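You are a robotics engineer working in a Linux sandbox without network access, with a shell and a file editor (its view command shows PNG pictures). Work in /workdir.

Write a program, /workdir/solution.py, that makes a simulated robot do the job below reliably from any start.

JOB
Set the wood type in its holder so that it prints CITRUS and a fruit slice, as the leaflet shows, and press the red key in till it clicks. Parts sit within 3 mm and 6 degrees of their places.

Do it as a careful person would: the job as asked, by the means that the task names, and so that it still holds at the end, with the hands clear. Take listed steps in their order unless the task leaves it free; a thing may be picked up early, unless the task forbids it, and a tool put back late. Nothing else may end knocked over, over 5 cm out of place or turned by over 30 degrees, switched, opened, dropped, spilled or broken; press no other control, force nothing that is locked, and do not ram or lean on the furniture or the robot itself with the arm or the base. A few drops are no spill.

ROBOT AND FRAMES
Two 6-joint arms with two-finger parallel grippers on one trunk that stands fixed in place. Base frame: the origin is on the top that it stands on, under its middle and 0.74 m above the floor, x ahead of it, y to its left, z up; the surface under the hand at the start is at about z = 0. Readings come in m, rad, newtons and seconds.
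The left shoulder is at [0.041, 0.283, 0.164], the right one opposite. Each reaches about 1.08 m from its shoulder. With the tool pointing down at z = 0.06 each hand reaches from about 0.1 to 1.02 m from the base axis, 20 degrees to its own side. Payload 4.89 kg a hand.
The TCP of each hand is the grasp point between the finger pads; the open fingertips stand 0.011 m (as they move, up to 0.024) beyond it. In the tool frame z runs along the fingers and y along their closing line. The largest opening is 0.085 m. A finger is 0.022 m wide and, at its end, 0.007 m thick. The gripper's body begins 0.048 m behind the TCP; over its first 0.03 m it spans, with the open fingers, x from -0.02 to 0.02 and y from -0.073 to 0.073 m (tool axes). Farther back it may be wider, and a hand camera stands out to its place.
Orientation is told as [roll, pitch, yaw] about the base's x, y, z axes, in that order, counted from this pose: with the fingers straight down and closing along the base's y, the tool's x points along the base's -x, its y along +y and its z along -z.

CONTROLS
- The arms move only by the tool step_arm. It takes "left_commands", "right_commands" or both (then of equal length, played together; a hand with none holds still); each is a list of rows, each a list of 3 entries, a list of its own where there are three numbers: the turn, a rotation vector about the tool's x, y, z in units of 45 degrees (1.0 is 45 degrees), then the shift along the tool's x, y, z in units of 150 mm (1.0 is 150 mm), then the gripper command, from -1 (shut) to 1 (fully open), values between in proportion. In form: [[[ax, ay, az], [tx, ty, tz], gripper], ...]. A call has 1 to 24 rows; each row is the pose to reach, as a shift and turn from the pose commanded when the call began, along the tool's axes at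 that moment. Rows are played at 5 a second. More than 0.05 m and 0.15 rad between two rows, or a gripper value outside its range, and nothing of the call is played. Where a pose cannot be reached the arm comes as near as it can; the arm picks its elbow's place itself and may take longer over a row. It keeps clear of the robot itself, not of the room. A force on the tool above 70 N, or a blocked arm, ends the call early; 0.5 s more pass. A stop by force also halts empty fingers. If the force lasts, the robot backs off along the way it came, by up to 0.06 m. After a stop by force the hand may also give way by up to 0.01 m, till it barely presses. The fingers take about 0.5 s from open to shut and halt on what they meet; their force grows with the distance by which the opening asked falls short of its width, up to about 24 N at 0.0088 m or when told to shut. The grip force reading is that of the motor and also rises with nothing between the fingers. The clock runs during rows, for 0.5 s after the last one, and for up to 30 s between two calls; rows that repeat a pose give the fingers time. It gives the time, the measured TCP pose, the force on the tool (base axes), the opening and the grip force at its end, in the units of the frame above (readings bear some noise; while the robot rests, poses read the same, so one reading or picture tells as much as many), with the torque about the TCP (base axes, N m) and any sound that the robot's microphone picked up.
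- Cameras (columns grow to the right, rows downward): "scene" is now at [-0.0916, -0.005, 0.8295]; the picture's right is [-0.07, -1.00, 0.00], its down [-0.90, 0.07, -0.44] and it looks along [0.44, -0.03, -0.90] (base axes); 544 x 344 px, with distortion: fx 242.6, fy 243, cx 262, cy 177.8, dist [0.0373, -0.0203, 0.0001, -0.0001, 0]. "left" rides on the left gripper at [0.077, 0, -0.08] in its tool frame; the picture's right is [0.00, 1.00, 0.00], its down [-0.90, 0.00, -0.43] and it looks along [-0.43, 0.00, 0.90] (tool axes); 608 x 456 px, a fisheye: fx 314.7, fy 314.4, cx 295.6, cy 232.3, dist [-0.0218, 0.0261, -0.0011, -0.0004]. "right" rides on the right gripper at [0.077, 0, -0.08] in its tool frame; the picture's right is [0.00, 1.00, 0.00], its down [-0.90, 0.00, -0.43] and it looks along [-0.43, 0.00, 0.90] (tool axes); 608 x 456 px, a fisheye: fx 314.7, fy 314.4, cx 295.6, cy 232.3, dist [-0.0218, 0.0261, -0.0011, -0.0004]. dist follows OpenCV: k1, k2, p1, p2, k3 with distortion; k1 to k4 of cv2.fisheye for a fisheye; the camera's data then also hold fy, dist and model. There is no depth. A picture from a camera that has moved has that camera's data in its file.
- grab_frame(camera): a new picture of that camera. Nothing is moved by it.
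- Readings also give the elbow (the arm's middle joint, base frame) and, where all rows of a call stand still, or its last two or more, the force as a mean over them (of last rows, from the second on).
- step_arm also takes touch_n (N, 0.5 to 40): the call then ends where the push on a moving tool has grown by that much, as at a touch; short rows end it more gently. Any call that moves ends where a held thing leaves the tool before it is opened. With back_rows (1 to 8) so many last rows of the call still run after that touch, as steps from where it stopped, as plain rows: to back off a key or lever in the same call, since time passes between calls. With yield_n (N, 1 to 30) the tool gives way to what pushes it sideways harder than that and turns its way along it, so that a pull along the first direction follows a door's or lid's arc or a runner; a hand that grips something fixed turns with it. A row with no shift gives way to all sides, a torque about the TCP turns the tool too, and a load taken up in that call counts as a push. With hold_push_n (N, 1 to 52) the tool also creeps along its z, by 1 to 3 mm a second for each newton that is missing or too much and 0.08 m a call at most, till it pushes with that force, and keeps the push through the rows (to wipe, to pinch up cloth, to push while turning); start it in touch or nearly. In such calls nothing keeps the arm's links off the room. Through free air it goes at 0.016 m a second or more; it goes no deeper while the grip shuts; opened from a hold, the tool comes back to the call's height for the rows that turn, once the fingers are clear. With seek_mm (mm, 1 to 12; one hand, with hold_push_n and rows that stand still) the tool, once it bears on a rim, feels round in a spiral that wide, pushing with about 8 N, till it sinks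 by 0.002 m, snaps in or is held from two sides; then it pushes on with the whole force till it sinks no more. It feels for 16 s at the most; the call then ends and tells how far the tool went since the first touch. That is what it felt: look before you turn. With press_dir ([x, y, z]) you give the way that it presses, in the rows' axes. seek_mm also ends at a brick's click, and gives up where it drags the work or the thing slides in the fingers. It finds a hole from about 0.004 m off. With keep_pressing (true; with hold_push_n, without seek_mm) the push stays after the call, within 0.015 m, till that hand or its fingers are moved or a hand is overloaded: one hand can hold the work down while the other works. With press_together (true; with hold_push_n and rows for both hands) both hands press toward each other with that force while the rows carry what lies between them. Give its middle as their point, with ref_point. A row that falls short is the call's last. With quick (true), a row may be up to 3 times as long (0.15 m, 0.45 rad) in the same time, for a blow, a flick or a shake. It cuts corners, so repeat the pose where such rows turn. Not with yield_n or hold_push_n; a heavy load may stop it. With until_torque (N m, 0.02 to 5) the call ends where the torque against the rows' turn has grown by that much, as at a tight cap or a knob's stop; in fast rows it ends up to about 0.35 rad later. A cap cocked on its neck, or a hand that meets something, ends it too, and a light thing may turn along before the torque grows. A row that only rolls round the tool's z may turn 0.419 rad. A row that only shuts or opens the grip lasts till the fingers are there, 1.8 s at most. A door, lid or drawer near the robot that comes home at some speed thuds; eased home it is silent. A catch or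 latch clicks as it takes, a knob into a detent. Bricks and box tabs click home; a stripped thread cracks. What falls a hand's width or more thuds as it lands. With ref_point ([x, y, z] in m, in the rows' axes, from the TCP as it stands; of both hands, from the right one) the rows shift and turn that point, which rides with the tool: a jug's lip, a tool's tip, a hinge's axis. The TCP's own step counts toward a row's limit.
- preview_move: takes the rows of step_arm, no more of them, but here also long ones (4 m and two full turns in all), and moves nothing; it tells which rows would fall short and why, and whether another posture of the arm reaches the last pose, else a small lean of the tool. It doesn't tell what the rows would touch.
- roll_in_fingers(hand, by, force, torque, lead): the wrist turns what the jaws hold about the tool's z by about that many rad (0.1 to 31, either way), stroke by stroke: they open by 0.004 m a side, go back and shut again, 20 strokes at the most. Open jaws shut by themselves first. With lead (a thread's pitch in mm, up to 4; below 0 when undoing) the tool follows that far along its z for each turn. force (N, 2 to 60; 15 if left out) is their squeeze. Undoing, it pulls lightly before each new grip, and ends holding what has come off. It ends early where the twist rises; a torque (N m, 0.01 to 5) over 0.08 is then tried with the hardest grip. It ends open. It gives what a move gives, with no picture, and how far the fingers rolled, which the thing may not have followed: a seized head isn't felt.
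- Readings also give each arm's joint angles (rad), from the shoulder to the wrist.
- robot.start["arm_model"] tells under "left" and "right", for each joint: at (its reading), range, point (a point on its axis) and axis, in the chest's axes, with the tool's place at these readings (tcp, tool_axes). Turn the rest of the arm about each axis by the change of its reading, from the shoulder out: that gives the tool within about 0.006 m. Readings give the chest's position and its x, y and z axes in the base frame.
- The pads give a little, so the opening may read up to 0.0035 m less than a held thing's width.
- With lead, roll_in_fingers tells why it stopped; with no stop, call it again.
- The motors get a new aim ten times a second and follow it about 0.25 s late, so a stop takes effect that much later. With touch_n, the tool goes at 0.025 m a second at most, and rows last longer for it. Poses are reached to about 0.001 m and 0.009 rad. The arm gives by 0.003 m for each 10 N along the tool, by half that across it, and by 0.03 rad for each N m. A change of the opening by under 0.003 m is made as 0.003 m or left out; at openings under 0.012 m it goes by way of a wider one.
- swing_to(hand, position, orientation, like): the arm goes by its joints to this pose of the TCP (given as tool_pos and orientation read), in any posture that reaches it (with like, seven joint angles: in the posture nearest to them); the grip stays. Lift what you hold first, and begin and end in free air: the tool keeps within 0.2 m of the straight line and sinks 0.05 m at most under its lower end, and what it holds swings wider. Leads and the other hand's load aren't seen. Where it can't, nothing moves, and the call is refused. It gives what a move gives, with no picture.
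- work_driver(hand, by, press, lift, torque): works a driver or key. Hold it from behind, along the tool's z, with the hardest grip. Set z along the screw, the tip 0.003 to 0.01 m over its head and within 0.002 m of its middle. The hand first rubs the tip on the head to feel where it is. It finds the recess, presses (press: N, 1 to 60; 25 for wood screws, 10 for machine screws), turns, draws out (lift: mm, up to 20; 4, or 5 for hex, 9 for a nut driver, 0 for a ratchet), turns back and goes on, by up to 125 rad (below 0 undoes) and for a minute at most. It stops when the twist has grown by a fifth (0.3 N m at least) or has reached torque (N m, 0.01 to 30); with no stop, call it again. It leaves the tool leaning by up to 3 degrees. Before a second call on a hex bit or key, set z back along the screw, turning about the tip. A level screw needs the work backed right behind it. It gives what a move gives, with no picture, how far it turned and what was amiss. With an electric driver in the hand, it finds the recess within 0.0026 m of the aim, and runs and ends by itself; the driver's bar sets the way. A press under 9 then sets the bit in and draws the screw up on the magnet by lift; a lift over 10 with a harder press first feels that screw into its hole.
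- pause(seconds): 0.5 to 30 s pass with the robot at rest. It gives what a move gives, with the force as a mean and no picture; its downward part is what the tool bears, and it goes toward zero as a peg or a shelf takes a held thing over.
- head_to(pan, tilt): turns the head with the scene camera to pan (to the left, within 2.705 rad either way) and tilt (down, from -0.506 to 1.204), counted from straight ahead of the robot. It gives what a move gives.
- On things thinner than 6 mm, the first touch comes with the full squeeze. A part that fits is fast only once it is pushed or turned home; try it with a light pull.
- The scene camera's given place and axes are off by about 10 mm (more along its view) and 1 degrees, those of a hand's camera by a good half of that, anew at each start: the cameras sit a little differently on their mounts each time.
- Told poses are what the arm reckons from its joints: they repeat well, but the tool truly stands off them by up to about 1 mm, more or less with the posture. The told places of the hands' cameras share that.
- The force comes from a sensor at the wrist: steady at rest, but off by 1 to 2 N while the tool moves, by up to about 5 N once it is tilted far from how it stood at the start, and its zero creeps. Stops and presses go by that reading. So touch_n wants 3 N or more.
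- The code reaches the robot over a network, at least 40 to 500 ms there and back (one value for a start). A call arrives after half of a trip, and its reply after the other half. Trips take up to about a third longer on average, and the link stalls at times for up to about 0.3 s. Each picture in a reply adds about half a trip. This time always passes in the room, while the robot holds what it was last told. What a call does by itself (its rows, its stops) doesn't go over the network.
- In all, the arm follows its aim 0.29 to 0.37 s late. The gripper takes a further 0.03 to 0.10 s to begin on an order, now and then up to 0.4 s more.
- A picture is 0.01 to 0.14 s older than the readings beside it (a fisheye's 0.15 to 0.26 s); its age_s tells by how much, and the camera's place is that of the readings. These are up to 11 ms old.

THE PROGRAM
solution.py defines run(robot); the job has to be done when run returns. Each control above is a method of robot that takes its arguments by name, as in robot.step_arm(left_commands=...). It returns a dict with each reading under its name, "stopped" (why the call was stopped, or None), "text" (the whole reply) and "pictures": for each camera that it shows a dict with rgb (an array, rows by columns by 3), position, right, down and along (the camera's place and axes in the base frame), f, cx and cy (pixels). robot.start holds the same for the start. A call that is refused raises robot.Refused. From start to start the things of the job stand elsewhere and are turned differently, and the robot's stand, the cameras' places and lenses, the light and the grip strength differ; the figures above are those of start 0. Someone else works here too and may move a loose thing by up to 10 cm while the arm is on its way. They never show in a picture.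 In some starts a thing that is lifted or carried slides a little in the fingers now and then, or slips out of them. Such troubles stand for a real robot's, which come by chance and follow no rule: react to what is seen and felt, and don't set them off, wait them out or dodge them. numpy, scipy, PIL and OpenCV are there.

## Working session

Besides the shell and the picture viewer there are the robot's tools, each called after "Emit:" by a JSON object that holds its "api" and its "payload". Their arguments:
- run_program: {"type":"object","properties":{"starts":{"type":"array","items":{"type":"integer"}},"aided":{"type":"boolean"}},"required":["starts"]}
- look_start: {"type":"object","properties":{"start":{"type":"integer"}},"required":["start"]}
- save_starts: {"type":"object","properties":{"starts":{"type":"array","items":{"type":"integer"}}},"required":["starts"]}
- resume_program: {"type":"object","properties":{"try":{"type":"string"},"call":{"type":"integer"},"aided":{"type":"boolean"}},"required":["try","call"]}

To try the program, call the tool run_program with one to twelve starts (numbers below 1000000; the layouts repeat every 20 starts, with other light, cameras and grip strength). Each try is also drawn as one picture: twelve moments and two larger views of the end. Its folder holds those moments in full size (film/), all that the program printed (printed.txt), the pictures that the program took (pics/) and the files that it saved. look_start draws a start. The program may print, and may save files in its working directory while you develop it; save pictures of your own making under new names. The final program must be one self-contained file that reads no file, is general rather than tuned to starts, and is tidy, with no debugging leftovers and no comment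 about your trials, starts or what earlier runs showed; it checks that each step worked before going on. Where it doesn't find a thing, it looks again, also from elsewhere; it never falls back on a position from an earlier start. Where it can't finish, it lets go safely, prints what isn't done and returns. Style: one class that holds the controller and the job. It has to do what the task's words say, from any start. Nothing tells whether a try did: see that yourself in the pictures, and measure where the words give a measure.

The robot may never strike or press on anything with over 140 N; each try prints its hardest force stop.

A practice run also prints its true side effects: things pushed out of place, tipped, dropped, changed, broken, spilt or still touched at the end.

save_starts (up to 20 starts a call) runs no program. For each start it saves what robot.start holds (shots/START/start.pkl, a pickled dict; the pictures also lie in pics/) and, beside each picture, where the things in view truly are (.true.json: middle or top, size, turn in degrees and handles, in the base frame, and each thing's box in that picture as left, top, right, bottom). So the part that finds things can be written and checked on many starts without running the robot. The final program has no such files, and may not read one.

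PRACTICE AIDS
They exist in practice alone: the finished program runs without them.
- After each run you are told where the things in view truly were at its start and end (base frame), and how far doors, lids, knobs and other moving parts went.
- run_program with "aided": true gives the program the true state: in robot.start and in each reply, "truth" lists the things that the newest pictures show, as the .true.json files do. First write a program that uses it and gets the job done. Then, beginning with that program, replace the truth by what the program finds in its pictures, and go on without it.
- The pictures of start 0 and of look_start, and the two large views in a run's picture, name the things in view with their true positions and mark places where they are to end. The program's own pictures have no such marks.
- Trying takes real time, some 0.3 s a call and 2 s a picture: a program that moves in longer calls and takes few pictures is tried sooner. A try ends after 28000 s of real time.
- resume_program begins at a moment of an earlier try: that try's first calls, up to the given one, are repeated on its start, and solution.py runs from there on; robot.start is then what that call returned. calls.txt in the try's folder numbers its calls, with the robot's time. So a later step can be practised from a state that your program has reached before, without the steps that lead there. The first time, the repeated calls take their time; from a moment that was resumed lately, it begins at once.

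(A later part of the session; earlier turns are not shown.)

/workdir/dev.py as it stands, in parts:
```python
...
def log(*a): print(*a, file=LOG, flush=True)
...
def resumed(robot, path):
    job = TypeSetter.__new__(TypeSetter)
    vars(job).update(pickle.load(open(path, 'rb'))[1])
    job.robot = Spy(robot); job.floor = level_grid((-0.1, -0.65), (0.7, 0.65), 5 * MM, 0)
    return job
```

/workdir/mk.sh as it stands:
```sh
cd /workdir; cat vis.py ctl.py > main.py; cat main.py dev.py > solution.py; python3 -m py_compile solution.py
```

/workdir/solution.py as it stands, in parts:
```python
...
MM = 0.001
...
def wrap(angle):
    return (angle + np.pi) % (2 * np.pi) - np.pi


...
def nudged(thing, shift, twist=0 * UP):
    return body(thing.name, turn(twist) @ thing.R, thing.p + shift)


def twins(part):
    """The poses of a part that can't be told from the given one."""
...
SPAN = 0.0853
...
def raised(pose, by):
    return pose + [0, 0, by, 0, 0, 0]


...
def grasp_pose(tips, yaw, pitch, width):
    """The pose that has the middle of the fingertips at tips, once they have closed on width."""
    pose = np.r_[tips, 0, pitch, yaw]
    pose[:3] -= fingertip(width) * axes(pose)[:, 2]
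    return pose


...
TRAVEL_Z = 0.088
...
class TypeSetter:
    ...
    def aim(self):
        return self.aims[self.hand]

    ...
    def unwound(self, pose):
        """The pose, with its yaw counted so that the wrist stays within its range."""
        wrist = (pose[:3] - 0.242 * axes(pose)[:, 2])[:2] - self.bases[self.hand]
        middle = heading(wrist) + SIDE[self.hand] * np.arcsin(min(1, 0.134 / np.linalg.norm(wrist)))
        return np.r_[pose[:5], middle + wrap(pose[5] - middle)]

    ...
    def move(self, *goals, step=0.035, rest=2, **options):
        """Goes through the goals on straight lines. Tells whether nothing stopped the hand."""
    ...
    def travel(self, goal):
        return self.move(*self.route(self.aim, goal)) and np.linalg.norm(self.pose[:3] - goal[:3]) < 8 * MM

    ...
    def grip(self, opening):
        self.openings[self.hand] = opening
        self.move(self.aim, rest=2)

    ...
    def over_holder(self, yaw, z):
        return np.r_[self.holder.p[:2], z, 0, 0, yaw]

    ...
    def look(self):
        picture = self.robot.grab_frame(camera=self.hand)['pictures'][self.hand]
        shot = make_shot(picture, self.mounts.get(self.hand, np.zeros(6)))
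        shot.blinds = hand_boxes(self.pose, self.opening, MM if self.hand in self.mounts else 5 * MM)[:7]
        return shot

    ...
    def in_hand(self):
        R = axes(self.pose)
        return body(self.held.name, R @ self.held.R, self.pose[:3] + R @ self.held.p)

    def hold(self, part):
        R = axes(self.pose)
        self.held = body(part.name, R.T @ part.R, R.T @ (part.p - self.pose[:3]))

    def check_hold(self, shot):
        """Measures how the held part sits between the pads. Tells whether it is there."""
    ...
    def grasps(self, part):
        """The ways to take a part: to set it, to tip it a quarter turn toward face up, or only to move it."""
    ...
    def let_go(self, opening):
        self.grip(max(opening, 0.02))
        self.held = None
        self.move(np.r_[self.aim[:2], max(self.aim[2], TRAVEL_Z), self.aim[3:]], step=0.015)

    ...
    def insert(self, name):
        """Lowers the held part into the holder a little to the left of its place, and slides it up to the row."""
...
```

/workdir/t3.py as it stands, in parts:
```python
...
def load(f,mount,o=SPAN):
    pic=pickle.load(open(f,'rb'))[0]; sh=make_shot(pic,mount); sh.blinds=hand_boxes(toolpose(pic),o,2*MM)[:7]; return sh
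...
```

```bash
cd /workdir && cat ctl.py
```

```text
def raised(pose, by):
    return pose + [0, 0, by, 0, 0, 0]


def carried(pose, part, goal):
    """Where a hand that holds part at pose has to be for the part to be at goal."""
    R = goal.R @ part.R.T
    return np.r_[goal.p + R @ (pose[:3] - part.p), Rotation.from_matrix(R @ axes(pose) @ DOWN).as_euler('xyz')]


def grasp_pose(tips, yaw, pitch, width):
    """The pose that has the middle of the fingertips at tips, once they have closed on width."""
    pose = np.r_[tips, 0, pitch, yaw]
    pose[:3] -= fingertip(width) * axes(pose)[:, 2]
    return pose


def tops(box):
    """Points on the highest face of a box."""
    R, p, half = box
    k = np.abs(R[2]).argmax()
    spans = [[np.sign(R[2, i]) * half[i]] if i == k else np.linspace(-half[i], half[i], int(half[i] / (1.5 * MM)) + 2)
             for i in range(3)]
    return np.stack(np.meshgrid(*spans), -1).reshape(-1, 3) @ R.T + p


def distance(points, box):
    R, p, half = box
    beyond = np.abs((points - p) @ R) - half
    return (np.linalg.norm(np.maximum(beyond, 0), axis=1) + np.minimum(beyond.max(1), 0)).min(initial=1.0)


# ---------------------------------------------------------------- the job

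TRAVEL_Z = 0.088
CLEAR_Z = 0.40
GRIP_HEIGHT = 11.5 * MM
TIP_FROM, TIP_TO = np.radians([-35, 55])
SURVEYS = [
    [(0.39, 0.24, 0, 0), (0.39, 0.02, 0, 0), (0.39, -0.22, 0, 0), (0.22, -0.2, 0.25, 0), (0.22, 0, 0.25, 0),
     (0.24, 0.19, 0.25, 0)],
    [(0.35, 0.32, 0, -0.6), (0.38, 0.13, 0, 0), (0.38, -0.1, 0, 0), (0.36, -0.28, 0, 0.6), (0.2, -0.22, 0.3, 1.2),
     (0.16, -0.06, 0.3, 0.5), (0.2, 0.1, 0.3, -1.0)],
]


class Stuck(Exception):
    """The job can't go on."""


class TypeSetter:
    """Works with one hand at a time, while the other arm is swung out of the way."""

    def __init__(self, robot):
        self.robot, self.reply = robot, robot.start
        self.bases = {hand: np.array(robot.start['arm_model'][hand]['point'][0][:2]) for hand in SIDE}
        self.aims = {hand: np.r_[self.reply[hand + '_tool_pos'], self.reply[hand + '_orientation']] for hand in SIDE}
        self.openings = dict.fromkeys(SIDE, SPAN)
        self.hand, self.mounts = 'right', {}
        self.holder, self.held, self.loose, self.placed = None, None, [], {}
        self.floor = level_grid((-0.1, -0.65), (0.7, 0.65), 5 * MM, 0)
        self.bare = np.zeros(self.floor.shape[:2], bool)

    # ------------------------------------------------------------ moving

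    @property
    def aim(self):
        return self.aims[self.hand]

    @property
    def pose(self):
        pose = np.r_[self.reply[self.hand + '_tool_pos'], self.reply[self.hand + '_orientation']]
        pose[5] = self.aim[5] + wrap(pose[5] - self.aim[5])
        return pose

    @property
    def opening(self):
        return self.reply[self.hand + '_opening']

    def unwound(self, pose):
        """The pose, with its yaw counted so that the wrist stays within its range."""
        wrist = (pose[:3] - 0.242 * axes(pose)[:, 2])[:2] - self.bases[self.hand]
        middle = heading(wrist) + SIDE[self.hand] * np.arcsin(min(1, 0.134 / np.linalg.norm(wrist)))
        return np.r_[pose[:5], middle + wrap(pose[5] - middle)]

    def rows(self, poses):
        here, grip = axes(self.aim), 2 * self.openings[self.hand] / SPAN - 1
        return {self.hand + '_commands': [
            [(Rotation.from_matrix(here.T @ axes(pose)).as_rotvec() / (np.pi / 4)).tolist(),
             (here.T @ (pose[:3] - self.aim[:3]) / 0.15).tolist(), float(grip)] for pose in poses]}

    def path(self, goals, step, twist):
        poses = [self.aim]
        for goal in goals:
            start, way = poses[-1], goal - poses[-1]
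            count = int(np.ceil(max(np.linalg.norm(way[:3]) / step, np.linalg.norm(way[3:]) / twist, 1)))
            poses += [start + way * k / count for k in range(1, count + 1)]
        return poses[1:]

    def move(self, *goals, step=0.035, rest=2, **options):
        """Goes through the goals on straight lines. Tells whether nothing stopped the hand."""
        poses = self.path(goals, step, 0.12)
        poses += poses[-1:] * rest
        for first in range(0, len(poses), 24):
            self.reply = self.robot.step_arm(**self.rows(poses[first:first + 24]), **options)
            self.aims[self.hand] = poses[first:first + 24][-1]
            if self.reply['stopped']:
                self.aims[self.hand] = self.pose
                return False
        miss = self.pose - self.aim
        if not options and rest:
            self.aims[self.hand] = self.aim + miss * (1 if np.abs(miss[:3]).max() > 3 * MM else 0.25)
        return True

    def route(self, start, goal):
        """The way from start to goal that passes over everything on the table."""
        goal, height = self.unwound(goal), max(start[2], goal[2], TRAVEL_Z)
        stops = [np.r_[pose[:2], height, pose[3:]] for pose in (start, goal) if pose[2] < height - MM]
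        return stops + [goal]

    def travel(self, goal):
        return self.move(*self.route(self.aim, goal)) and np.linalg.norm(self.pose[:3] - goal[:3]) < 8 * MM

    def reaches(self, *goals):
        stops = [self.aim]
        for goal in goals:
            stops += self.route(stops[-1], goal)
        poses = self.path(stops[1:], 1.0, 1.5)
        return len(poses) <= 24 and 'every row is in reach' in self.robot.preview_move(**self.rows(poses))['text']

    def grip(self, opening):
        self.openings[self.hand] = opening
        self.move(self.aim, rest=2)

    def swing(self, angles):
        """Swings the raised arm round its base, outward from straight ahead."""
        side, base = SIDE[self.hand], self.bases[self.hand]
        poses = [np.r_[base + (turn(side * angle * UP) @ [0.42, -side * 0.134, 0])[:2], CLEAR_Z, 0, 0, side * angle]
                 for angle in angles]
        if not self.move(np.r_[self.aim[:2], CLEAR_Z, self.aim[3:]], *poses, step=0.045, rest=0):
            raise Stuck(f'the {self.hand} arm met something while it was raised')

    def park(self):
        self.swing(np.linspace(0, 2.5, 11))

    def change_hands(self):
        self.travel(self.over_holder(0, 0.2))
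        self.park()
        self.hand = 'left' if self.hand == 'right' else 'right'
        self.swing(np.linspace(2.5, 0, 11))
        self.move(self.over_holder(0, CLEAR_Z), rest=0)
        if self.hand not in self.mounts:
            self.find_holder()
        self.travel(self.over_holder(0, TRAVEL_Z))

    def over_holder(self, yaw, z):
        return np.r_[self.holder.p[:2], z, 0, 0, yaw]

    # ------------------------------------------------------------ looking

    def look(self):
        picture = self.robot.grab_frame(camera=self.hand)['pictures'][self.hand]
        shot = make_shot(picture, self.mounts.get(self.hand, np.zeros(6)))
        shot.blinds = hand_boxes(self.pose, self.opening, MM if self.hand in self.mounts else 5 * MM)[:7]
        return shot

    def find_holder(self):
        """Finds the holder, and from it how this hand's camera sits on its mount."""
        self.openings[self.hand] = SPAN
        for x, y in ((0.33, 0), (0.3, -0.1), (0.3, 0.1), (0.38, 0), (0.24, 0)):
            self.travel(np.array([x, y, 0.2, 0, 0.25, 0]))
            shots = [self.look()]
            holder = spot_holder(shots[0])
            if holder is None:
                continue
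            self.holder = body('holder', holder.R, holder.p * [1, 1, 0])
            for yaw in SIDE[self.hand] * np.array([0, 0.8, 1.57, -0.6, -1.57]):
                self.travel(self.over_holder(yaw, 0.1))
                shots.append(self.look())
            mount, holder = calibrate(shots, self.holder)
            if holder.support > 0.8:
                self.mounts[self.hand], self.holder = mount, holder
                return
        raise Stuck('the holder was not found')

    def fixtures(self, margin):
        return holder_boxes(self.holder, margin) + [box_of(part, margin) for part in self.placed.values()]

    def note(self, shot, reach=0.22):
        """Remembers the bare table and the loose parts that a picture shows."""
        blinds = self.fixtures(1.5 * MM) + ([box_of(self.in_hand(), 3 * MM)] if self.held else [])
        shot.blinds += blinds[len(self.placed) + 2:]
        near = np.linalg.norm(self.floor[..., :2] - shot.p[:2], axis=-1) < 1.3 * shot.p[2]
        bare = (sample(blur(shot.table, 1), project(shot, self.floor)) > 0.7) & in_sight(shot, self.floor, blinds) & near
        patches = ndimage.label(ndimage.binary_erosion(bare))[0]
        large = (np.bincount(patches.ravel()) > 150)[patches] & (patches > 0)
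        self.bare |= ndimage.binary_dilation(large)
        seen = []
        for centre, red in seeds(shot, blinds, min(reach, 1.6 * shot.p[2])):
            fits = recognise(shot, blinds, centre, ['key'] if red else [name for name in WIDTH if name != 'key'])
            if fits and fits[0].score > (0.92 if red else 0.85) and fits[0].support > 0.68:
                part = fits[0]
                part.merit = part.score + 0.2 * part.support - 0.5 * np.linalg.norm(part.p - shot.p)
                self.remember(part)
                seen.append(part)
        return seen

    def remember(self, part):
        there = [other for other in self.loose if np.linalg.norm((other.p - part.p)[:2]) < 15 * MM]
        if all(other.merit < part.merit + 0.03 for other in there):
            self.forget(part)
            self.loose.append(part)

    def forget(self, part):
        self.loose = [other for other in self.loose if np.linalg.norm((other.p - part.p)[:2]) >= 15 * MM]

    def known(self, name):
        return max((part for part in self.loose if part.name == name), key=lambda part: part.merit, default=None)

    def survey(self, stops, wanted=None):
        self.openings[self.hand] = SPAN
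        side = SIDE[self.hand]
        for x, y, pitch, yaw in stops:
            pose = np.array([x, side * y, 0.2, 0, pitch, side * yaw])
            if self.reaches(pose) and self.travel(pose):
                self.note(self.look())
            if self.known(wanted):
                break
        self.travel(self.over_holder(0, 0.2))

    def locate(self, name):
        for stops in (SURVEYS[1], SURVEYS[0]):
            if not self.known(name):
                self.survey(stops, name)
        if not self.known(name):
            raise Stuck(f'the {name} was not found')
        return self.known(name)

    def in_hand(self):
        R = axes(self.pose)
        return body(self.held.name, R @ self.held.R, self.pose[:3] + R @ self.held.p)

    def hold(self, part):
        R = axes(self.pose)
        self.held = body(part.name, R.T @ part.R, R.T @ (part.p - self.pose[:3]))

    def check_hold(self, shot):
        """Measures how the held part sits between the pads. Tells whether it is there."""
        R, part = axes(self.pose), self.in_hand()
        fits = [align([shot], lambda x: nudged(part, R @ x[:3], R @ x[3:]), [3 * MM, 0.7 * MM, 3 * MM, 0.01, 0.1, 0.01],
                      part_edges, reaches) for reaches in ((3, 2, 1.5), (9, 6, 4, 2, 1.5))]
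        fit, x, support = max(fits, key=lambda fit: fit[2])
        if support < 0.5:
            return False
        self.hold(fit)
        return True

    # ------------------------------------------------------------ planning

    def obstacles(self, without=None):
        """Points on the tops of all things. Whatever isn't known to be low is taken to rise as a leaflet does."""
        known = self.bare.copy()
        for thing, half in [(self.holder, PLINTH)] + [(part, SHAPES[part.name].half + RELIEF) for part in self.loose]:
            known |= (np.abs((self.floor + thing.p[2] * UP - thing.p) @ thing.R) < half + 15 * MM).all(-1)
        inward = ndimage.distance_transform_edt(~known) * 5 * MM
        strange = (inward > 0) & (inward < 0.1) & (self.floor[..., 0] > 0.14)
        heights = np.minimum(2.75 * inward[strange], np.where(self.floor[strange][:, 0] > 0.36, 0.27, 0.03))
        others = [box_of(part) for part in self.loose if without is None or np.linalg.norm(part.p - without.p) > 15 * MM]
        return np.concatenate([self.floor[strange] + heights[:, None] * UP] + [tops(box) for box in self.fixtures(0) + others])

    @staticmethod
    def room(points, pose, opening):
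        """By how much the hand keeps more than its due distance from the points."""
        points = points[np.linalg.norm(points[:, :2] - pose[:2], axis=1) < 0.14 + 0.25 * abs(pose[4])]
        return min(distance(points, box) - due * MM
                   for box, due in zip(hand_boxes(pose, opening), (0.6, 0.6, 0.6, 0.6, 4, 4, 8, 8, 8, 10)))

    def slot(self, name):
        """A part's place in the holder. The row's play is shared out between its two ends."""
        x = MOUTH[0] - (1.2 + sum(WIDTH[other] for other in ROW[:ROW.index(name)]) + WIDTH[name] / 2) * MM
        return body(name, self.holder.R, self.holder.p + self.holder.R @ [x, 0, BED + SHAPES[name].half[2]])

    def grasps(self, part):
        """The ways to take a part: to set it, to tip it a quarter turn toward face up, or only to move it."""
        half = SHAPES[part.name].half
        for twin, k, sign in itertools.product(twins(part), range(3), (-1, 1)):
            if abs(twin.R[2, k]) > 0.2:
                continue
            width, yaw = 2 * half[k], heading(sign * twin.R[:, k]) - np.pi / 2
            ahead = turn(yaw * UP)[:, 0]
            foot = twin.p - rest_height(twin.name, twin.R) * UP
            if twin.R[2, 2] > 0.9 and k == 1:
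                tips = foot + GRIP_HEIGHT * UP - max(0, 13 * MM - half[0]) * twin.R[:, 0]
                yield Record(use='set', cost=0, part=twin, width=width, pose=grasp_pose(tips, yaw, 0, width))
            if k < 2 and (twin.R[:, 2] @ ahead < -0.9 or twin.R[2, 2] < -0.9 and twin.name != 'key'):
                tipped = turn(np.pi / 2 * np.cross(UP, ahead)) @ twin.R
                depths = np.array([rest_height(twin.name, R) for R in (twin.R, tipped)])
                need = 2.5 * MM + 11 * MM * np.abs(np.sin([TIP_FROM, TIP_TO])) - depths
                tips = twin.p + need[0] * UP - need[1] * ahead
                yield Record(use='tip', cost=1, part=twin, width=width, pose=grasp_pose(tips, yaw, TIP_FROM, width))
            for pitch in (0, 0.3, -0.3, 0.6) if np.allclose(twin.R, part.R) else ():
                tips = foot + max(twin.p[2] - foot[2] - 3 * MM, 3 * MM + 11 * MM * abs(np.sin(pitch))) * UP
                yield Record(use='move', cost=2 + 2 * abs(pitch), part=twin, width=width,
                             pose=grasp_pose(tips, yaw, pitch, width))

    def spots(self, grasp, points):
        """Free places for a held part, turned so that it is easy to take from there, the best first."""
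        side, part = SIDE[self.hand], grasp.part
        yaw = -side * np.pi / 2
        R = turn((yaw - grasp.pose[5]) * UP) @ part.R
        if grasp.use == 'tip':
            R = turn(np.pi / 2 * np.array([side, 0, 0])) @ R
        elif abs(part.R[2, 2]) < 0.9:
            R = turn((-yaw - heading(part.R[:, 2])) * UP) @ part.R
        elif part.R[2, 2] > 0 and abs(grasp.pose[4]) > 0.1:
            R = turn(wrap(yaw * np.sign(grasp.pose[4]) - grasp.pose[5]) * UP) @ part.R
        places = level_grid((0.14, -0.2), (0.4, 0.201), 0.02, rest_height(part.name, R)).reshape(-1, 3)
        found = []
        for place in places[np.argsort(np.linalg.norm(places[:, :2] - [0.32, 0], axis=1))]:
            if np.linalg.norm(points[:, :2] - place[:2], axis=1).min() < 0.038:
                continue
            goal = body(part.name, R, place)
            poses = [carried(grasp.pose, part, goal)]
            if R[2, 2] < 0.9:
                poses += [grasp_pose(place, yaw, pitch, 0.03) for pitch in (TIP_FROM, TIP_TO)]
            if min(self.room(points, pose, grasp.width + 14 * MM) for pose in poses) > 3 * MM:
                found.append(goal)
                yield goal
            if len(found) == 8:
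                return

    def plan(self, part):
        """The best grasp that this hand has room and reach for, with the part's next place."""
        points, grasps = self.obstacles(part), []
        for grasp in self.grasps(part):
            grasp.pose = self.unwound(grasp.pose)
            for spare in (14, 10, 7, 4.5):
                grasp.opening = grasp.width + spare * MM
                room = self.room(points, grasp.pose, grasp.opening)
                if room > 0:
                    grasp.cost += 0.05 * abs(grasp.pose[5] - self.aim[5]) + (12 / spare) ** 2 / 3 - 50 * min(room, 0.005)
                    grasps.append(grasp)
                    break
        for grasp in sorted(grasps, key=lambda grasp: grasp.cost):
            if not self.reaches(grasp.pose):
                continue
            for grasp.goal in [self.slot(part.name)] if grasp.use == 'set' else self.spots(grasp, points):
                if self.reaches(grasp.pose, carried(grasp.pose, grasp.part, grasp.goal)):
                    return grasp
        return None

    # ------------------------------------------------------------ handling

    def approach(self, name):
        """Hovers over a part where it was seen a moment ago, and gives the grasp to take it with."""
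        part, changed = self.locate(name), False
        for _ in range(8):
            grasp = self.plan(part)
            if grasp is None and np.linalg.norm(self.aim[:2] - self.holder.p[:2]) > 0.01:
                self.travel(self.over_holder(0, TRAVEL_Z))
                continue
            if grasp is None and not changed:
                self.change_hands()
                changed = True
                continue
            if grasp is None:
                break
            self.openings[self.hand] = grasp.opening
            self.travel(np.r_[grasp.pose[:2], TRAVEL_Z, grasp.pose[3:]])
            self.forget(part)
            seen = [other for other in self.note(self.look(), 0.15) if other.name == name]
            for twin in twins(seen[0]) if seen else ():
                if np.linalg.norm(twin.p - grasp.part.p) < 5 * MM and np.trace(twin.R.T @ grasp.part.R) > 2.99:
                    grasp.pose, grasp.part = self.unwound(carried(grasp.pose, grasp.part, twin)), twin
                    return grasp
            part = self.locate(name)
        raise Stuck(f'neither hand can get at the {name}')

    def pick_up(self, grasp):
        top = tops(box_of(grasp.part))[:, 2].max()
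        tips = grasp.pose[2] - fingertip(grasp.opening) * np.cos(grasp.pose[4]) - 11 * MM * abs(np.sin(grasp.pose[4]))
        above = raised(grasp.pose, top + 5 * MM - tips)
        if self.move(above, step=0.02, rest=1) and self.move(grasp.pose, step=0.005, rest=1, touch_n=5):
            self.grip(0)
            if -4.5 * MM < self.opening - grasp.width < 1.5 * MM:
                self.forget(grasp.part)
                self.hold(grasp.part)
                self.held.p -= self.held.p[1] * np.eye(3)[1]
                self.move(np.r_[self.aim[:2], TRAVEL_Z, self.aim[3:]], step=0.015)
                if self.holds() and self.check_hold(self.look()):
                    return True
        self.let_go(grasp.opening)
        return False

    def holds(self):
        if self.opening < 8 * MM:
            self.held = None
        return self.held is not None

    def let_go(self, opening):
        self.grip(max(opening, 0.02))
        self.held = None
        self.move(np.r_[self.aim[:2], max(self.aim[2], TRAVEL_Z), self.aim[3:]], step=0.015)

    def bring(self, goal, **options):
        """Moves the held part to goal, without leaning the fingers sideways."""
        pose = self.unwound(carried(self.pose, self.in_hand(), goal))
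        pose[3] = 0
        return self.move(pose, **options) and self.holds()

    def put_down(self, grasp):
        goal = grasp.goal
        hover = carried(self.pose, self.in_hand(), goal)
        if self.travel(np.r_[hover[:2], TRAVEL_Z, hover[3:]]) and self.holds():
            self.check_hold(self.look())
            if self.bring(nudged(goal, 8 * MM * UP), step=0.02, rest=1):
                self.bring(nudged(goal, -3 * MM * UP), step=0.002, touch_n=3)
        if self.held:
            goal.merit = 0
            self.loose.append(goal)
        self.let_go(grasp.width + 14 * MM)

    def sight_holder(self, shot):
        """Takes the holder's place as it looks from here, which cancels the arm's own error."""
        blinds = self.fixtures(MM)[2:] + ([box_of(self.in_hand(), MM)] if self.held else [])
        holder = fit_standing([shot], self.holder, (3, 2, 1.5), blinds, (MM, MM, 0.005))
        if holder.support > 0.6:
            R = holder.R @ self.holder.R.T
            self.placed = {name: body(name, R @ part.R, holder.p + R @ (part.p - self.holder.p))
                           for name, part in self.placed.items()}
            self.holder = holder
        return holder.support > 0.6

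    def line_up(self, goal, across):
        """Edges the held part toward goal until it is in line with the holder's mouth."""
        for _ in range(5):
            miss = carried(self.pose, self.in_hand(), goal) - self.pose
            miss[3:] = wrap(miss[3:])
            if abs(miss[:3] @ across) < 0.25 * MM and np.abs(miss[:3]).max() < 0.7 * MM and abs(miss[5]) < 0.008:
                break
            self.move(self.aim + miss * [0.7, 0.7, 0.7, 0, 0, 0.7], rest=1)

    def insert(self, name):
        """Lowers the held part into the holder a little to the left of its place, and slides it up to the row."""
        along, across = self.holder.R[:, 0], self.holder.R[:, 1]
        aside = -(1.0 if name == 'key' else 3.0) * MM * along
        hover = carried(self.pose, self.in_hand(), nudged(self.slot(name), aside))
        if not (self.travel(np.r_[hover[:2], TRAVEL_Z, 0, hover[4:]]) and self.holds()):
            return False
        shot = self.look()
        self.check_hold(shot)
        self.sight_holder(shot)
        depth = RIM[2] - BED
        self.bring(nudged(self.slot(name), aside + (depth + 3 * MM) * UP), step=0.01)
        shot = self.look()
        self.check_hold(shot)
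        self.sight_holder(shot)
        for shift in (0, 0, 0.5, -0.5, 1, -1):
            self.line_up(nudged(self.slot(name), aside + (depth + 3 * MM) * UP + shift * MM * across), across)
            start = self.aim
            self.move(raised(self.aim, self.slot(name).p[2] + 1.5 * MM - self.in_hand().p[2]), step=0.002, touch_n=4)
            if self.in_hand().p[2] < self.slot(name).p[2] + 5 * MM:
                break
            self.move(start, step=0.005)
        else:
            return False
        slide = (self.slot(name).p - self.in_hand().p) @ along * along
        if name != 'key':
            self.move(self.aim + np.r_[slide, 0, 0, 0], step=0.002, touch_n=6)
        self.move(raised(self.aim, -4 * MM), step=0.002, touch_n=3)
        self.placed[name] = self.in_hand()
        self.let_go(0.04)
        return True

    def set_part(self, name):
        for _ in range(8):
            grasp = self.approach(name)
            if not self.pick_up(grasp):
                continue
            if grasp.use != 'set':
                self.put_down(grasp)
            elif self.insert(name):
                self.look()
                return
            elif self.held:
                raise Stuck(f'the {name} does not go in')
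        raise Stuck(f'the {name} could not be set')

    def press_key(self):
        key = self.placed['key']
        self.grip(0)
        tips = key.p + 10 * MM * UP - 5 * MM * self.holder.R[:, 0]
        pose = self.unwound(grasp_pose(tips, self.aim[5], 0, 0))
        self.move(raised(pose, 6 * MM), step=0.02)
        self.move(raised(pose, -4 * MM), step=0.002, touch_n=4)
        for force in (10, 20, 30, 40, 50):
            self.move(self.aim, rest=6, hold_push_n=force)
            self.aims[self.hand] = self.pose
            if 'click' in self.reply['text']:
                break
        self.move(np.r_[self.aim[:2], TRAVEL_Z, self.aim[3:]], step=0.015)

    def work(self):
        for self.hand in ('left', 'right'):
            self.swing([0])
        self.hand = 'left'
        self.park()
        self.hand = 'right'
        self.find_holder()
        self.survey(SURVEYS[0])
        for name in ROW:
            self.set_part(name)
        self.press_key()
        self.openings[self.hand] = SPAN
        self.travel(self.over_holder(0, 0.1))
        self.look()
        self.travel(self.over_holder(0, 0.25))


def run(robot):
    TypeSetter(robot).work()
```

```bash
cd /workdir && ls runs | tail -20 && ls runs/012_start0 runs/011_start0 runs/010_start0 | head -120 && tail -40 runs/010_start0/log.txt | cut -c1-220
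```

```text
002_start1
003_start0
004_start0
005_start0
006_start15
007_start4
007_start9
008_start12
008_start13
008_start15
008_start17
008_start2
008_start4
008_start8
008_start9
009_start0
010_start0
011_start0
012_start0
runs/010_start0:
calls.txt
film
film.png
log.txt
pics
printed.txt
s006.pkl
s008.pkl
s010.pkl
s012.pkl
s014.pkl
s016.pkl
s019.pkl
s022.pkl
s025.pkl
s028.pkl
s031.pkl
s034.pkl
s039.pkl
s044.pkl
s046.pkl
s048.pkl
s055.pkl
s061.pkl
s066.pkl
s068.pkl
s070.pkl
s076.pkl
s080.pkl
s085.pkl
s087.pkl
s089.pkl
s097.pkl
s101.pkl
s106.pkl
s108.pkl
s110.pkl
s118.pkl
s122.pkl
s127.pkl
s129.pkl
s131.pkl
s152.pkl
s156.pkl
s161.pkl
s164.pkl
s166.pkl
s173.pkl
s177.pkl
s182.pkl
s184.pkl
s186.pkl
s192.pkl
s196.pkl
s201.pkl
s204.pkl
s212.pkl
s217.pkl
s219.pkl
s221.pkl
s227.pkl
s238.pkl
solution.py

runs/011_start0:
calls.txt
film
film.png
log.txt
pics
printed.txt
s002.pkl
s004.pkl
s014.pkl
s025.pkl
solution.py

runs/012_start0:
calls.txt
film
film.png
log.txt
pics
printed.txt
s011.pkl
s013.pkl
s015.pkl
s017.pkl
solution.py
< look shot s217 cpu0.0
< check_hold True key@[4.1, 0.1, 25.9]/[179.8, 1.5, 0.1] cpu0.0
< pick_up True  cpu0.1
> insert key
      #218 t344.9 r n5 [274.3, -1.4, 87.7] [0.0, -1.3, 94.3] o29.9 F[0.5, 0.0, -0.3] T[0.02, 0.08, 0.01]   
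< look shot s219 cpu0.0
< check_hold True key@[4.4, 0.0, 25.3]/[179.9, 2.7, -0.0] cpu0.0
< sight_holder True holder@[280.3, -78.9, 0.0]/[0.0, 0.0, -85.7] su0.98 cpu0.0
      #220 t347.2 r n4 [274.1, -1.3, 69.4] [-0.1, -2.6, 94.3] o29.9 F[0.4, -0.2, 0.7] T[0.05, 0.08, 0.03]   
< look shot s221 cpu0.0
< check_hold True key@[5.1, 0.3, 24.6]/[179.9, 2.6, -0.1] cpu0.0
< sight_holder True holder@[280.1, -78.2, 0.0]/[0.0, 0.0, -85.6] su0.91 cpu0.0
      #222 t349.1 r n2 [274.6, -0.3, 68.4] [-0.1, -2.6, 94.3] o29.9 F[0.2, -0.4, 0.7] T[0.06, 0.03, 0.01]   
< line_up None rel [-0.51, 0.2, 12.83][-0.0, 0.0, 0.0] cpu0.0
      #223 t351.6 r n8 [274.2, -0.3, 57.2] [-0.1, -2.6, 94.3] o29.9 F[0.1, -0.2, 0.4] T[0.03, 0.01, 0.03] {'touch_n': 4}  
      #224 t353.0 r n4 [274.3, -0.2, 56.2] [-0.1, -2.6, 94.3] o29.9 F[-0.1, -0.2, 1.2] T[0.01, 0.01, 0.03] {'touch_n': 3} stopped in row 3 (right hand): the force on the tool changed by as much as was asked; the commande
      #225 t354.8 r n3 [274.3, -0.2, 56.1] [-0.1, -2.6, 94.3] o40.1 F[0.1, -0.1, 0.6] T[0.01, 0.03, 0.02]   
      #226 t356.7 r n5 [274.0, -0.2, 87.6] [-0.1, -2.6, 94.3] o40.1 F[0.2, -0.2, 0.0] T[0.03, 0.05, -0.01]   
< insert True  cpu0.2
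< look shot s227 cpu0.0
< set_part None  cpu1.3
> press_key
      #228 t359.0 r n3 [274.0, -0.2, 87.4] [-0.1, -2.6, 94.3] o0.0 F[0.2, -0.1, -0.1] T[0.02, 0.03, 0.01]   
      #229 t360.5 r n3 [274.4, 1.0, 72.1] [-0.1, 0.0, 94.3] o0.0 F[0.2, -0.3, 0.3] T[0.06, 0.02, 0.05]   
      #230 t362.5 r n8 [274.2, 1.2, 65.1] [-0.1, 0.0, 94.3] o0.0 F[1.7, 1.1, 3.5] T[-0.21, 0.17, 0.04] {'touch_n': 4} stopped in row 6 (right hand): the force on the tool changed by as much as was asked; the commanded po
      #231 t364.9 r n7 [273.5, 0.5, 65.0] [-0.1, 0.0, 94.3] o0.0 F[-1.7, -2.3, 12.0] T[-0.08, 0.1, -0.01] {'hold_push_n': 10}  
clock: 364.9 | left_tool_pos: [-0.1956, 0.779, 0.3999] | left_orientation: [-0.005, 0.002, 2.5] | left_wrist_force: [0.1, 0.1, -0.3] | left_mean force: [0.5, -0.03, -0.09] | left_wrist_torque: [-0.01, 0.03, -0.01] | left
      #232 t367.2 r n7 [273.5, 0.5, 64.9] [-0.1, 0.1, 94.3] o0.0 F[-3.3, -4.2, 19.7] T[-0.09, 0.13, 0.0] {'hold_push_n': 20}  
clock: 367.2 | left_tool_pos: [-0.1956, 0.779, 0.3999] | left_orientation: [-0.005, 0.002, 2.5] | left_wrist_force: [0.4, -0.1, 0.0] | left_mean force: [0.45, -0.05, -0.08] | left_wrist_torque: [0.01, 0.07, -0.01] | left
      #233 t369.6 r n7 [273.5, 0.6, 64.9] [-0.1, 0.2, 94.2] o0.0 F[-5.4, -6.5, 30.5] T[-0.18, 0.17, -0.02] {'hold_push_n': 30}  
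clock: 369.6 | left_tool_pos: [-0.1957, 0.779, 0.3999] | left_orientation: [-0.005, 0.002, 2.5] | left_wrist_force: [0.6, 0.1, -0.1] | left_mean force: [0.46, -0.03, -0.07] | left_wrist_torque: [-0.03, 0.1, -0.01] | left
      #234 t371.9 r n7 [273.5, 0.6, 64.8] [-0.1, 0.2, 94.2] o0.0 F[-6.7, -8.1, 38.8] T[-0.27, 0.24, -0.05] {'hold_push_n': 40}  
clock: 371.9 | left_tool_pos: [-0.1957, 0.779, 0.3999] | left_orientation: [-0.005, 0.002, 2.5] | left_wrist_force: [0.3, -0.2, -0.4] | left_mean force: [0.46, -0.05, -0.1] | left_wrist_torque: [0.02, 0.07, 0.0] | left_o
      #235 t374.2 r n7 [273.5, 0.7, 64.8] [-0.2, 0.3, 94.1] o0.0 F[-8.9, -10.0, 49.6] T[-0.37, 0.24, -0.08] {'hold_push_n': 50}  
clock: 374.2 | left_tool_pos: [-0.1957, 0.779, 0.3999] | left_orientation: [-0.005, 0.002, 2.5] | left_wrist_force: [0.4, -0.2, 0.0] | left_mean force: [0.44, -0.04, -0.11] | left_wrist_torque: [0.03, 0.06, -0.01] | left
      #236 t376.0 r n4 [273.6, 0.6, 69.6] [-0.1, 0.0, 94.3] o0.0 F[0.1, -0.3, 0.2] T[0.05, 0.02, 0.01]   
< press_key None  cpu0.0
      #237 t380.4 r n17 [280.2, -78.3, 99.5] [0.0, -0.1, 0.0] o85.3 F[0.2, 0.2, 0.0] T[0.0, 0.03, 0.05]   
< look shot s238 cpu0.0
      #239 t383.4 r n8 [280.4, -78.4, 250.4] [0.0, -0.1, 0.1] o85.3 F[0.1, -0.3, 0.0] T[0.04, 0.02, 0.01]   
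```

```bash
cd /workdir && ls shots/0 shots/0/pics; for s in 0 1 2 3; do python3 - <<E
import json,glob
for f in sorted(glob.glob('shots/$s/pics/*.true.json'))[:3]:
    d=json.load(open(f))
    L=d if isinstance(d,list) else d.get('things',d)
    for t in L:
        if 'key' in str(t.get('name','')) : print($s,f.split('/')[-1],t)
E
done
```

```text
shots/0:
pics
start.pkl

shots/0/pics:
000_left.json
000_left.png
000_left.true.json
000_right.json
000_right.png
000_right.true.json
000_scene.json
000_scene.png
000_scene.true.json
0 000_left.true.json {'name': 'locking key', 'centre': [0.402, -0.346, 0.008], 'size': [0.016, 0.03, 0.02], 'yaw': 130.0, 'tilt': 90, 'foot_top_z': [0.0, 0.016], 'box': [-14, 103, 6, 129]}
0 000_right.true.json {'name': 'locking key', 'centre': [0.402, -0.346, 0.008], 'size': [0.016, 0.03, 0.02], 'yaw': 130.0, 'tilt': 90, 'foot_top_z': [0.0, 0.016], 'box': [192, -27, 231, 8]}
0 000_scene.true.json {'name': 'locking key', 'centre': [0.402, -0.346, 0.008], 'size': [0.016, 0.03, 0.02], 'yaw': 130.0, 'tilt': 90, 'foot_top_z': [0.0, 0.016], 'box': [332, 153, 341, 162]}
1 000_left.true.json {'name': 'locking key', 'centre': [0.364, 0.037, 0.008], 'size': [0.016, 0.03, 0.02], 'yaw': 176.0, 'tilt': 90, 'foot_top_z': [0.0, 0.016], 'box': [181, 18, 209, 39]}
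1 000_right.true.json {'name': 'locking key', 'centre': [0.364, 0.037, 0.008], 'size': [0.016, 0.03, 0.02], 'yaw': 176.0, 'tilt': 90, 'foot_top_z': [0.0, 0.016], 'box': [548, 6, 578, 35]}
1 000_scene.true.json {'name': 'locking key', 'centre': [0.364, 0.037, 0.008], 'size': [0.016, 0.03, 0.02], 'yaw': 176.0, 'tilt': 90, 'foot_top_z': [0.0, 0.016], 'box': [227, 165, 236, 172]}
2 000_left.true.json {'name': 'locking key', 'centre': [0.131, -0.084, 0.008], 'size': [0.016, 0.03, 0.02], 'yaw': -79.0, 'tilt': 90, 'foot_top_z': [0.0, 0.016], 'box': [-3, -54, 36, -13]}
2 000_right.true.json {'name': 'locking key', 'centre': [0.131, -0.084, 0.008], 'size': [0.016, 0.03, 0.02], 'yaw': -79.0, 'tilt': 90, 'foot_top_z': [0.0, 0.016], 'box': [192, -122, 232, -89]}
2 000_scene.true.json {'name': 'locking key', 'centre': [0.131, -0.084, 0.008], 'size': [0.016, 0.03, 0.02], 'yaw': -79.0, 'tilt': 90, 'foot_top_z': [0.0, 0.016], 'box': [298, 216, 305, 225]}
3 000_left.true.json {'name': 'locking key', 'centre': [0.348, -0.114, 0.008], 'size': [0.016, 0.03, 0.02], 'yaw': 8.0, 'tilt': 90, 'foot_top_z': [0.0, 0.016], 'box': [13, 33, 41, 61]}
3 000_right.true.json {'name': 'locking key', 'centre': [0.348, -0.114, 0.008], 'size': [0.016, 0.03, 0.02], 'yaw': 8.0, 'tilt': 90, 'foot_top_z': [0.0, 0.016], 'box': [404, -82, 446, -50]}
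3 000_scene.true.json {'name': 'locking key', 'centre': [0.348, -0.114, 0.008], 'size': [0.016, 0.03, 0.02], 'yaw': 8.0, 'tilt': 90, 'foot_top_z': [0.0, 0.016], 'box': [269, 149, 279, 157]}
```

View /workdir/runs/010_start0/film.png

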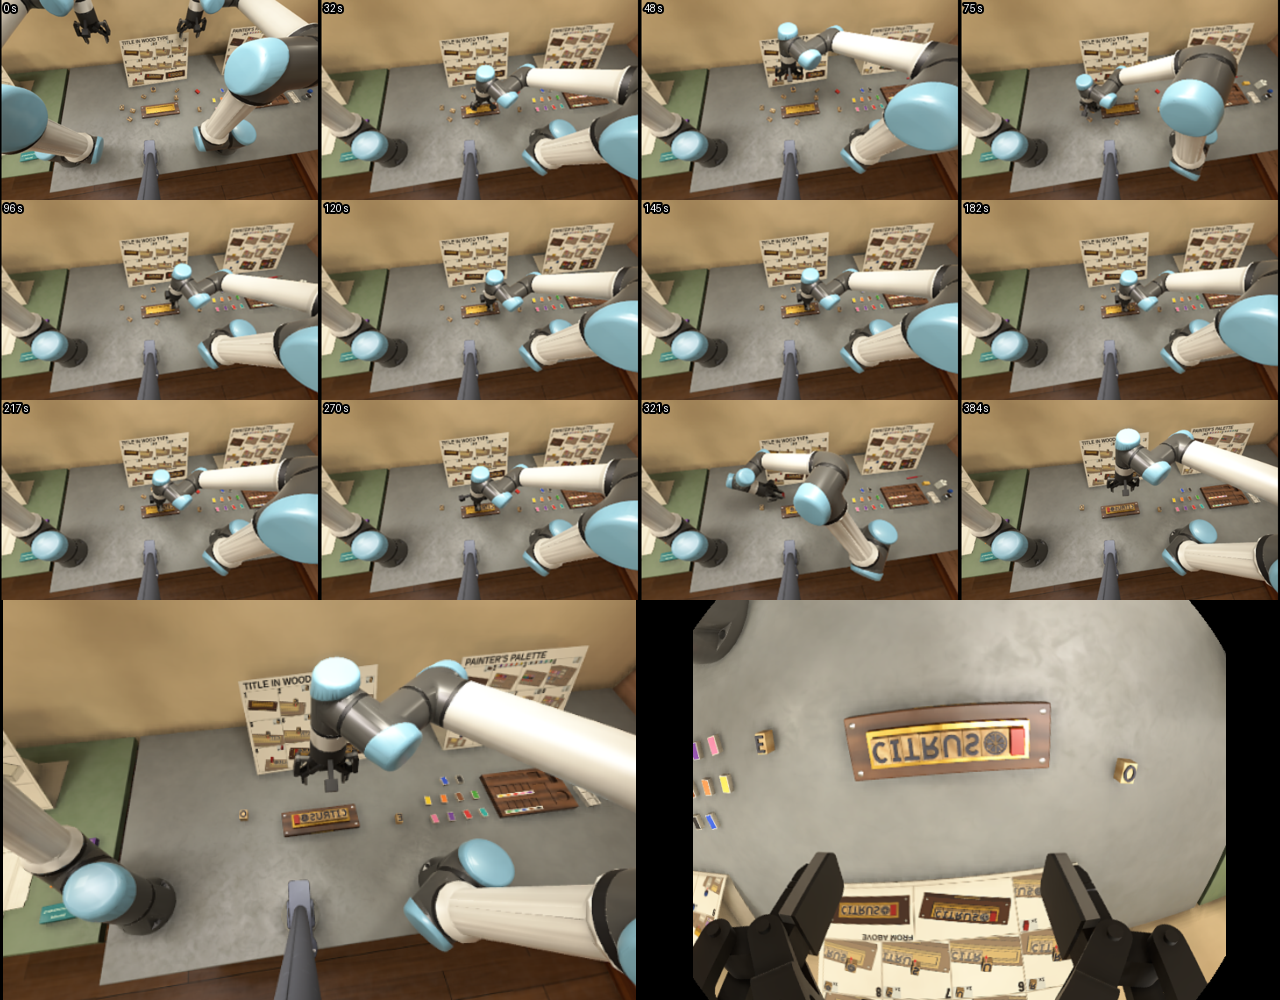

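```bash
cd /workdir && ls runs/010_start0/film runs/010_start0/pics | head -40; cat runs/012_start0/log.txt | cut -c1-250; tail -60 runs/012_start0/solution.py
```

```text
runs/010_start0/film:
00_0s.png
01_32s.png
02_48s.png
03_75s.png
04_96s.png
05_120s.png
06_145s.png
07_182s.png
08_217s.png
09_270s.png
10_321s.png
11_384s.png

runs/010_start0/pics:
000_left.json
000_left.png
000_right.json
000_right.png
000_scene.json
000_scene.png
008_right.json
008_right.png
010_right.json
010_right.png
013_right.json
013_right.png
015_right.json
015_right.png
018_right.json
018_right.png
020_right.json
020_right.png
024_right.json
024_right.png
028_right.json
028_right.png
032_right.json
032_right.png
036_right.json
      #1 t385.7 r n17 [274.5, 0.7, 76.4] [0.0, 0.0, 94.3] o43.9 F[0.3, 0.1, 0.6] T[0.0, 0.06, 0.04]   
      #2 t387.8 r n6 [274.6, 1.0, 57.9] [-0.1, 0.0, 94.2] o43.9 F[0.3, -0.3, 0.3] T[0.04, 0.04, 0.03] {'touch_n': 4}  
      #3 t389.5 r n3 [274.6, 1.1, 58.0] [0.0, 0.0, 94.3] o29.9 F[-0.6, -0.9, 3.5] T[0.03, 0.02, 0.02]   
      #4 t391.3 r n4 [274.6, 1.0, 59.6] [-0.1, 0.0, 94.3] o29.9 F[0.4, -0.3, 0.2] T[0.04, 0.05, 0.02]   
      #5 t393.1 r n4 [274.5, 0.6, 61.4] [-0.1, 0.0, 94.3] o29.9 F[0.3, -0.3, -0.1] T[0.08, 0.05, 0.02]   
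      #6 t394.9 r n4 [274.3, 0.7, 63.6] [-0.1, 0.0, 94.3] o29.9 F[0.1, -0.4, -0.1] T[0.07, 0.02, 0.01]   
{'name': 'locking key', 'centre': [0.275, -0.004, 0.037], 'size': [0.016, 0.03, 0.02], 'yaw': 94.0, 'tilt': 180, 'foot_top_z': [0.027, 0.047]}
      #7 t397.4 r n5 [274.7, 0.7, 57.8] [-0.1, 0.0, 94.3] o29.9 F[0.5, 0.0, 0.9] T[0.03, 0.06, 0.04] {'touch_n': 3} stopped in row 5 (right hand): TOUCH 
      #8 t399.1 r n3 [274.7, 0.7, 57.7] [-0.1, 0.0, 94.3] o43.9 F[0.4, -0.3, 0.5] T[0.05, 0.08, 0.04]   
      #9 t401.1 r n5 [274.3, 0.7, 87.7] [-0.1, 0.0, 94.3] o43.9 F[0.3, -0.2, -0.2] T[0.04, 0.05, 0.01]   
      #10 t405.4 r n17 [439.8, 79.9, 59.9] [0.1, -31.3, 5.7] o85.3 F[2.2, 0.0, 3.9] T[-0.04, 0.57, 0.06]   
< look shot s011 cpu0.0
      #12 t408.5 r n8 [439.6, -30.3, 59.9] [0.1, -31.3, 5.7] o85.3 F[2.4, -0.3, 4.3] T[0.02, 0.61, 0.09]   
< look shot s013 cpu0.0
      #14 t411.5 r n8 [439.6, -170.4, 60.2] [0.1, -31.3, 5.7] o85.3 F[2.3, 0.0, 4.3] T[-0.03, 0.6, 0.07]   
< look shot s015 cpu0.0
      #16 t415.0 r n10 [279.7, -77.7, 119.8] [-0.1, -0.2, 0.0] o85.3 F[0.6, -0.4, 0.8] T[0.07, 0.09, 0.03]   
< look shot s017 cpu0.0
                extra = [l[:200] for l in out['text'].split('\n') if not l.startswith(('left_', 'right_', 'chest', 'head p', 'clock', 'stopped in', 'right joints', 'left joints'))]
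                log('      #%d t%.1f %s n%d %s %s o%.1f F%s T%s' % (s.n, out['clock'], h[0], len(kw[h + '_commands']), r1(out[h + '_tool_pos']), r1(out[h + '_orientation'], 57.3), out[h + '_opening'] * 1000, r1(out[h + '_wrist_force'], 1), r1(out[h + '_wrist_torque'], 1, 2)), opt or '', (out['stopped'] or '')[:95].replace('the force on the tool changed by as much as was asked', 'TOUCH').split('; the com')[0], extra or '')
            if k == 'preview_move' and 'every row is in' not in out['text']: log('      preview:', out['text'][:160].replace('\n', ' | '))
            if k == 'grab_frame': s.pic = out['pictures'][kw['camera']]; s.pics += 1
            return out
        return call
def trace(name, after=None):
    f = getattr(TypeSetter, name)
    def g(self, *a, **k):
        t = time.process_time()
        if not after: log('>', name, *map(desc, a))
        out = f(self, *a, **k)
        log('<', name, desc(out), after(self) if after else '', 'cpu%.1f' % (time.process_time() - t))
        return out
    setattr(TypeSetter, name, g)
def saved(self):
    state = {k: v for k, v in vars(self).items() if k not in ('robot', 'floor')}
    state['reply'] = {k: v for k, v in self.reply.items() if k != 'pictures'}
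    pickle.dump((self.robot.pic, state), open('s%03d.pkl' % self.robot.n, 'wb'))
    return 's%03d' % self.robot.n
trace('look', saved)
trace('note', lambda s: '')
trace('find_holder', lambda s: desc(s.holder) + str(r1(s.mounts[s.hand])))
trace('check_hold', lambda s: desc(s.held))
trace('sight_holder', lambda s: desc(s.holder))
trace('line_up', lambda s: 'rel ' + str(r1((s.in_hand().p - s.slot(s.held.name).p) @ s.holder.R, n=2)) + str(r1(Rotation.from_matrix(s.holder.R.T @ s.in_hand().R).as_rotvec(), 57.3)))
trace('plan', lambda s: '')
for n in ('set_part', 'pick_up', 'put_down', 'insert', 'press_key', 'change_hands'): trace(n)
def run(robot):
    t = time.time(); job = TypeSetter(Spy(robot))
    try: job.work()
    except Exception: log(traceback.format_exc()); print(traceback.format_exc()[-400:])
    if job.holder: print('holder', r1(job.holder.p[:2]), r1(heading(job.holder.R[:, 0]), 57.3), 'real %.0f' % (time.time() - t))
def resumed(robot, path):
    job = TypeSetter.__new__(TypeSetter)
    vars(job).update(pickle.load(open(path, 'rb'))[1])
    job.robot = Spy(robot); job.floor = level_grid((-0.1, -0.65), (0.7, 0.65), 5 * MM, 0)
    return job
def run(robot):
    job=resumed(robot,'/workdir/runs/010_start0/s238.pkl')
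    def truth():
        out=robot.grab_frame(camera='right')
        for t in out.get('truth',[]):
            if 'key' in t['name']: log(t)
    truth()
    key=job.placed['key']
    g=[g for g in job.grasps(key) if g.use=='set' and abs(wrap(g.pose[5]-1.6))<0.3][0]
    g.pose=job.unwound(g.pose); g.pose[4]=0
    job.openings['right']=0.044
    job.travel(raised(g.pose,0.02)); job.move(raised(g.pose,0.001),step=0.005,touch_n=4)
    job.grip(0)
    for k in range(3):
        job.move(raised(job.aim,0.002),step=0.002)
    truth()
    job.move(raised(job.aim,-0.006),step=0.002,touch_n=3)
    job.let_go(0.044)
    job.openings['right']=SPAN
    for k,(x,y,z,p) in enumerate(((0.44,0.08,0.06,-0.55),(0.44,-0.03,0.06,-0.55),(0.44,-0.17,0.06,-0.55))):
        job.travel(np.array([x,y,z,0,p,0.1])); job.look()
    job.travel(job.over_holder(0,0.12)); job.look()
```

```bash
cd /workdir && python3 - <<'E'
import re
s=open('dev.py').read()
s=s.replace("""extra = [l[:200] for l in out['text'].split('\\n') if not l.startswith(('left_', 'right_', 'chest', 'head p', 'clock', 'stopped in', 'right joints', 'left joints'))]""",
"""extra = [l[:200] for l in out['text'].split('\\n') if not l.startswith(('left_', 'right_', 'chest', 'head p', 'clock', 'stopped in', 'right joints', 'left joints'))] + [(a, b) for a, b in out.items() if not a.startswith(('left_', 'right_', 'chest', 'head p', 'clock', 'stopped', 'text', 'pictures', 'truth'))]""")
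open('dev.py','w').write(s)
E
sh mk.sh && cat >> solution.py <<'E'
def run(robot):
    job=resumed(robot,'/workdir/runs/010_start0/s238.pkl')
    def truth(all=False):
        out=robot.grab_frame(camera='right')
        for t in out.get('truth',[]):
            if 'key' in t['name'] or all: log({k:v for k,v in t.items() if k!='box'})
    truth(True)
    key=job.placed['key']
    g=[g for g in job.grasps(key) if g.use=='set' and abs(wrap(g.pose[5]-1.6))<0.3][0]
    g.pose=job.unwound(g.pose); g.pose[4]=0
    job.openings['right']=0.044
    job.travel(raised(g.pose,0.02)); job.move(raised(g.pose,0.001),step=0.005,touch_n=4)
    job.grip(0); job.hold(g.part); job.held.p[1]=0
    along=job.holder.R[:,0]
    job.move(raised(job.aim,0.002),step=0.002)
    job.move(job.aim+np.r_[-0.002*along,0,0,0],step=0.001,touch_n=3)
    job.move(raised(job.aim,-0.004),step=0.002,touch_n=3)
    truth()
    def press():
        job.let_go(0.044)
        job.grip(0)
        tips = job.holder.p + job.holder.R@[-0.0754-0.004,0,0.041]
        pose = job.unwound(grasp_pose(tips, job.aim[5], 0, 0))
        job.move(raised(pose, 6 * MM), step=0.02)
        job.move(raised(pose, -4 * MM), step=0.002, touch_n=4)
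        for force in (25, 50):
            job.move(job.aim, rest=8, hold_push_n=force)
            job.aims[job.hand] = job.pose
        log(job.reply['text'])
        job.move(raised(job.aim,0.03), step=0.015)
        job.move(np.r_[job.aim[:2], TRAVEL_Z, job.aim[3:]], step=0.015)
        truth()
    press()
    job.openings['right']=0.044
    job.travel(raised(g.pose,0.02)); job.move(raised(g.pose,0.001),step=0.005,touch_n=4)
    job.grip(0); job.hold(nudged(g.part,-0.001*along)); job.held.p[1]=0
    job.move(raised(job.aim,0.03),step=0.004)
    truth()
    job.check_hold(job.look())
    job.hold(twins(job.in_hand())[1])
    del job.placed['key']
    log(job.insert('key'))
    truth()
    press()
    job.openings['right']=SPAN
    job.travel(job.over_holder(0,0.12)); truth()
E
```

```text
(no output)
```

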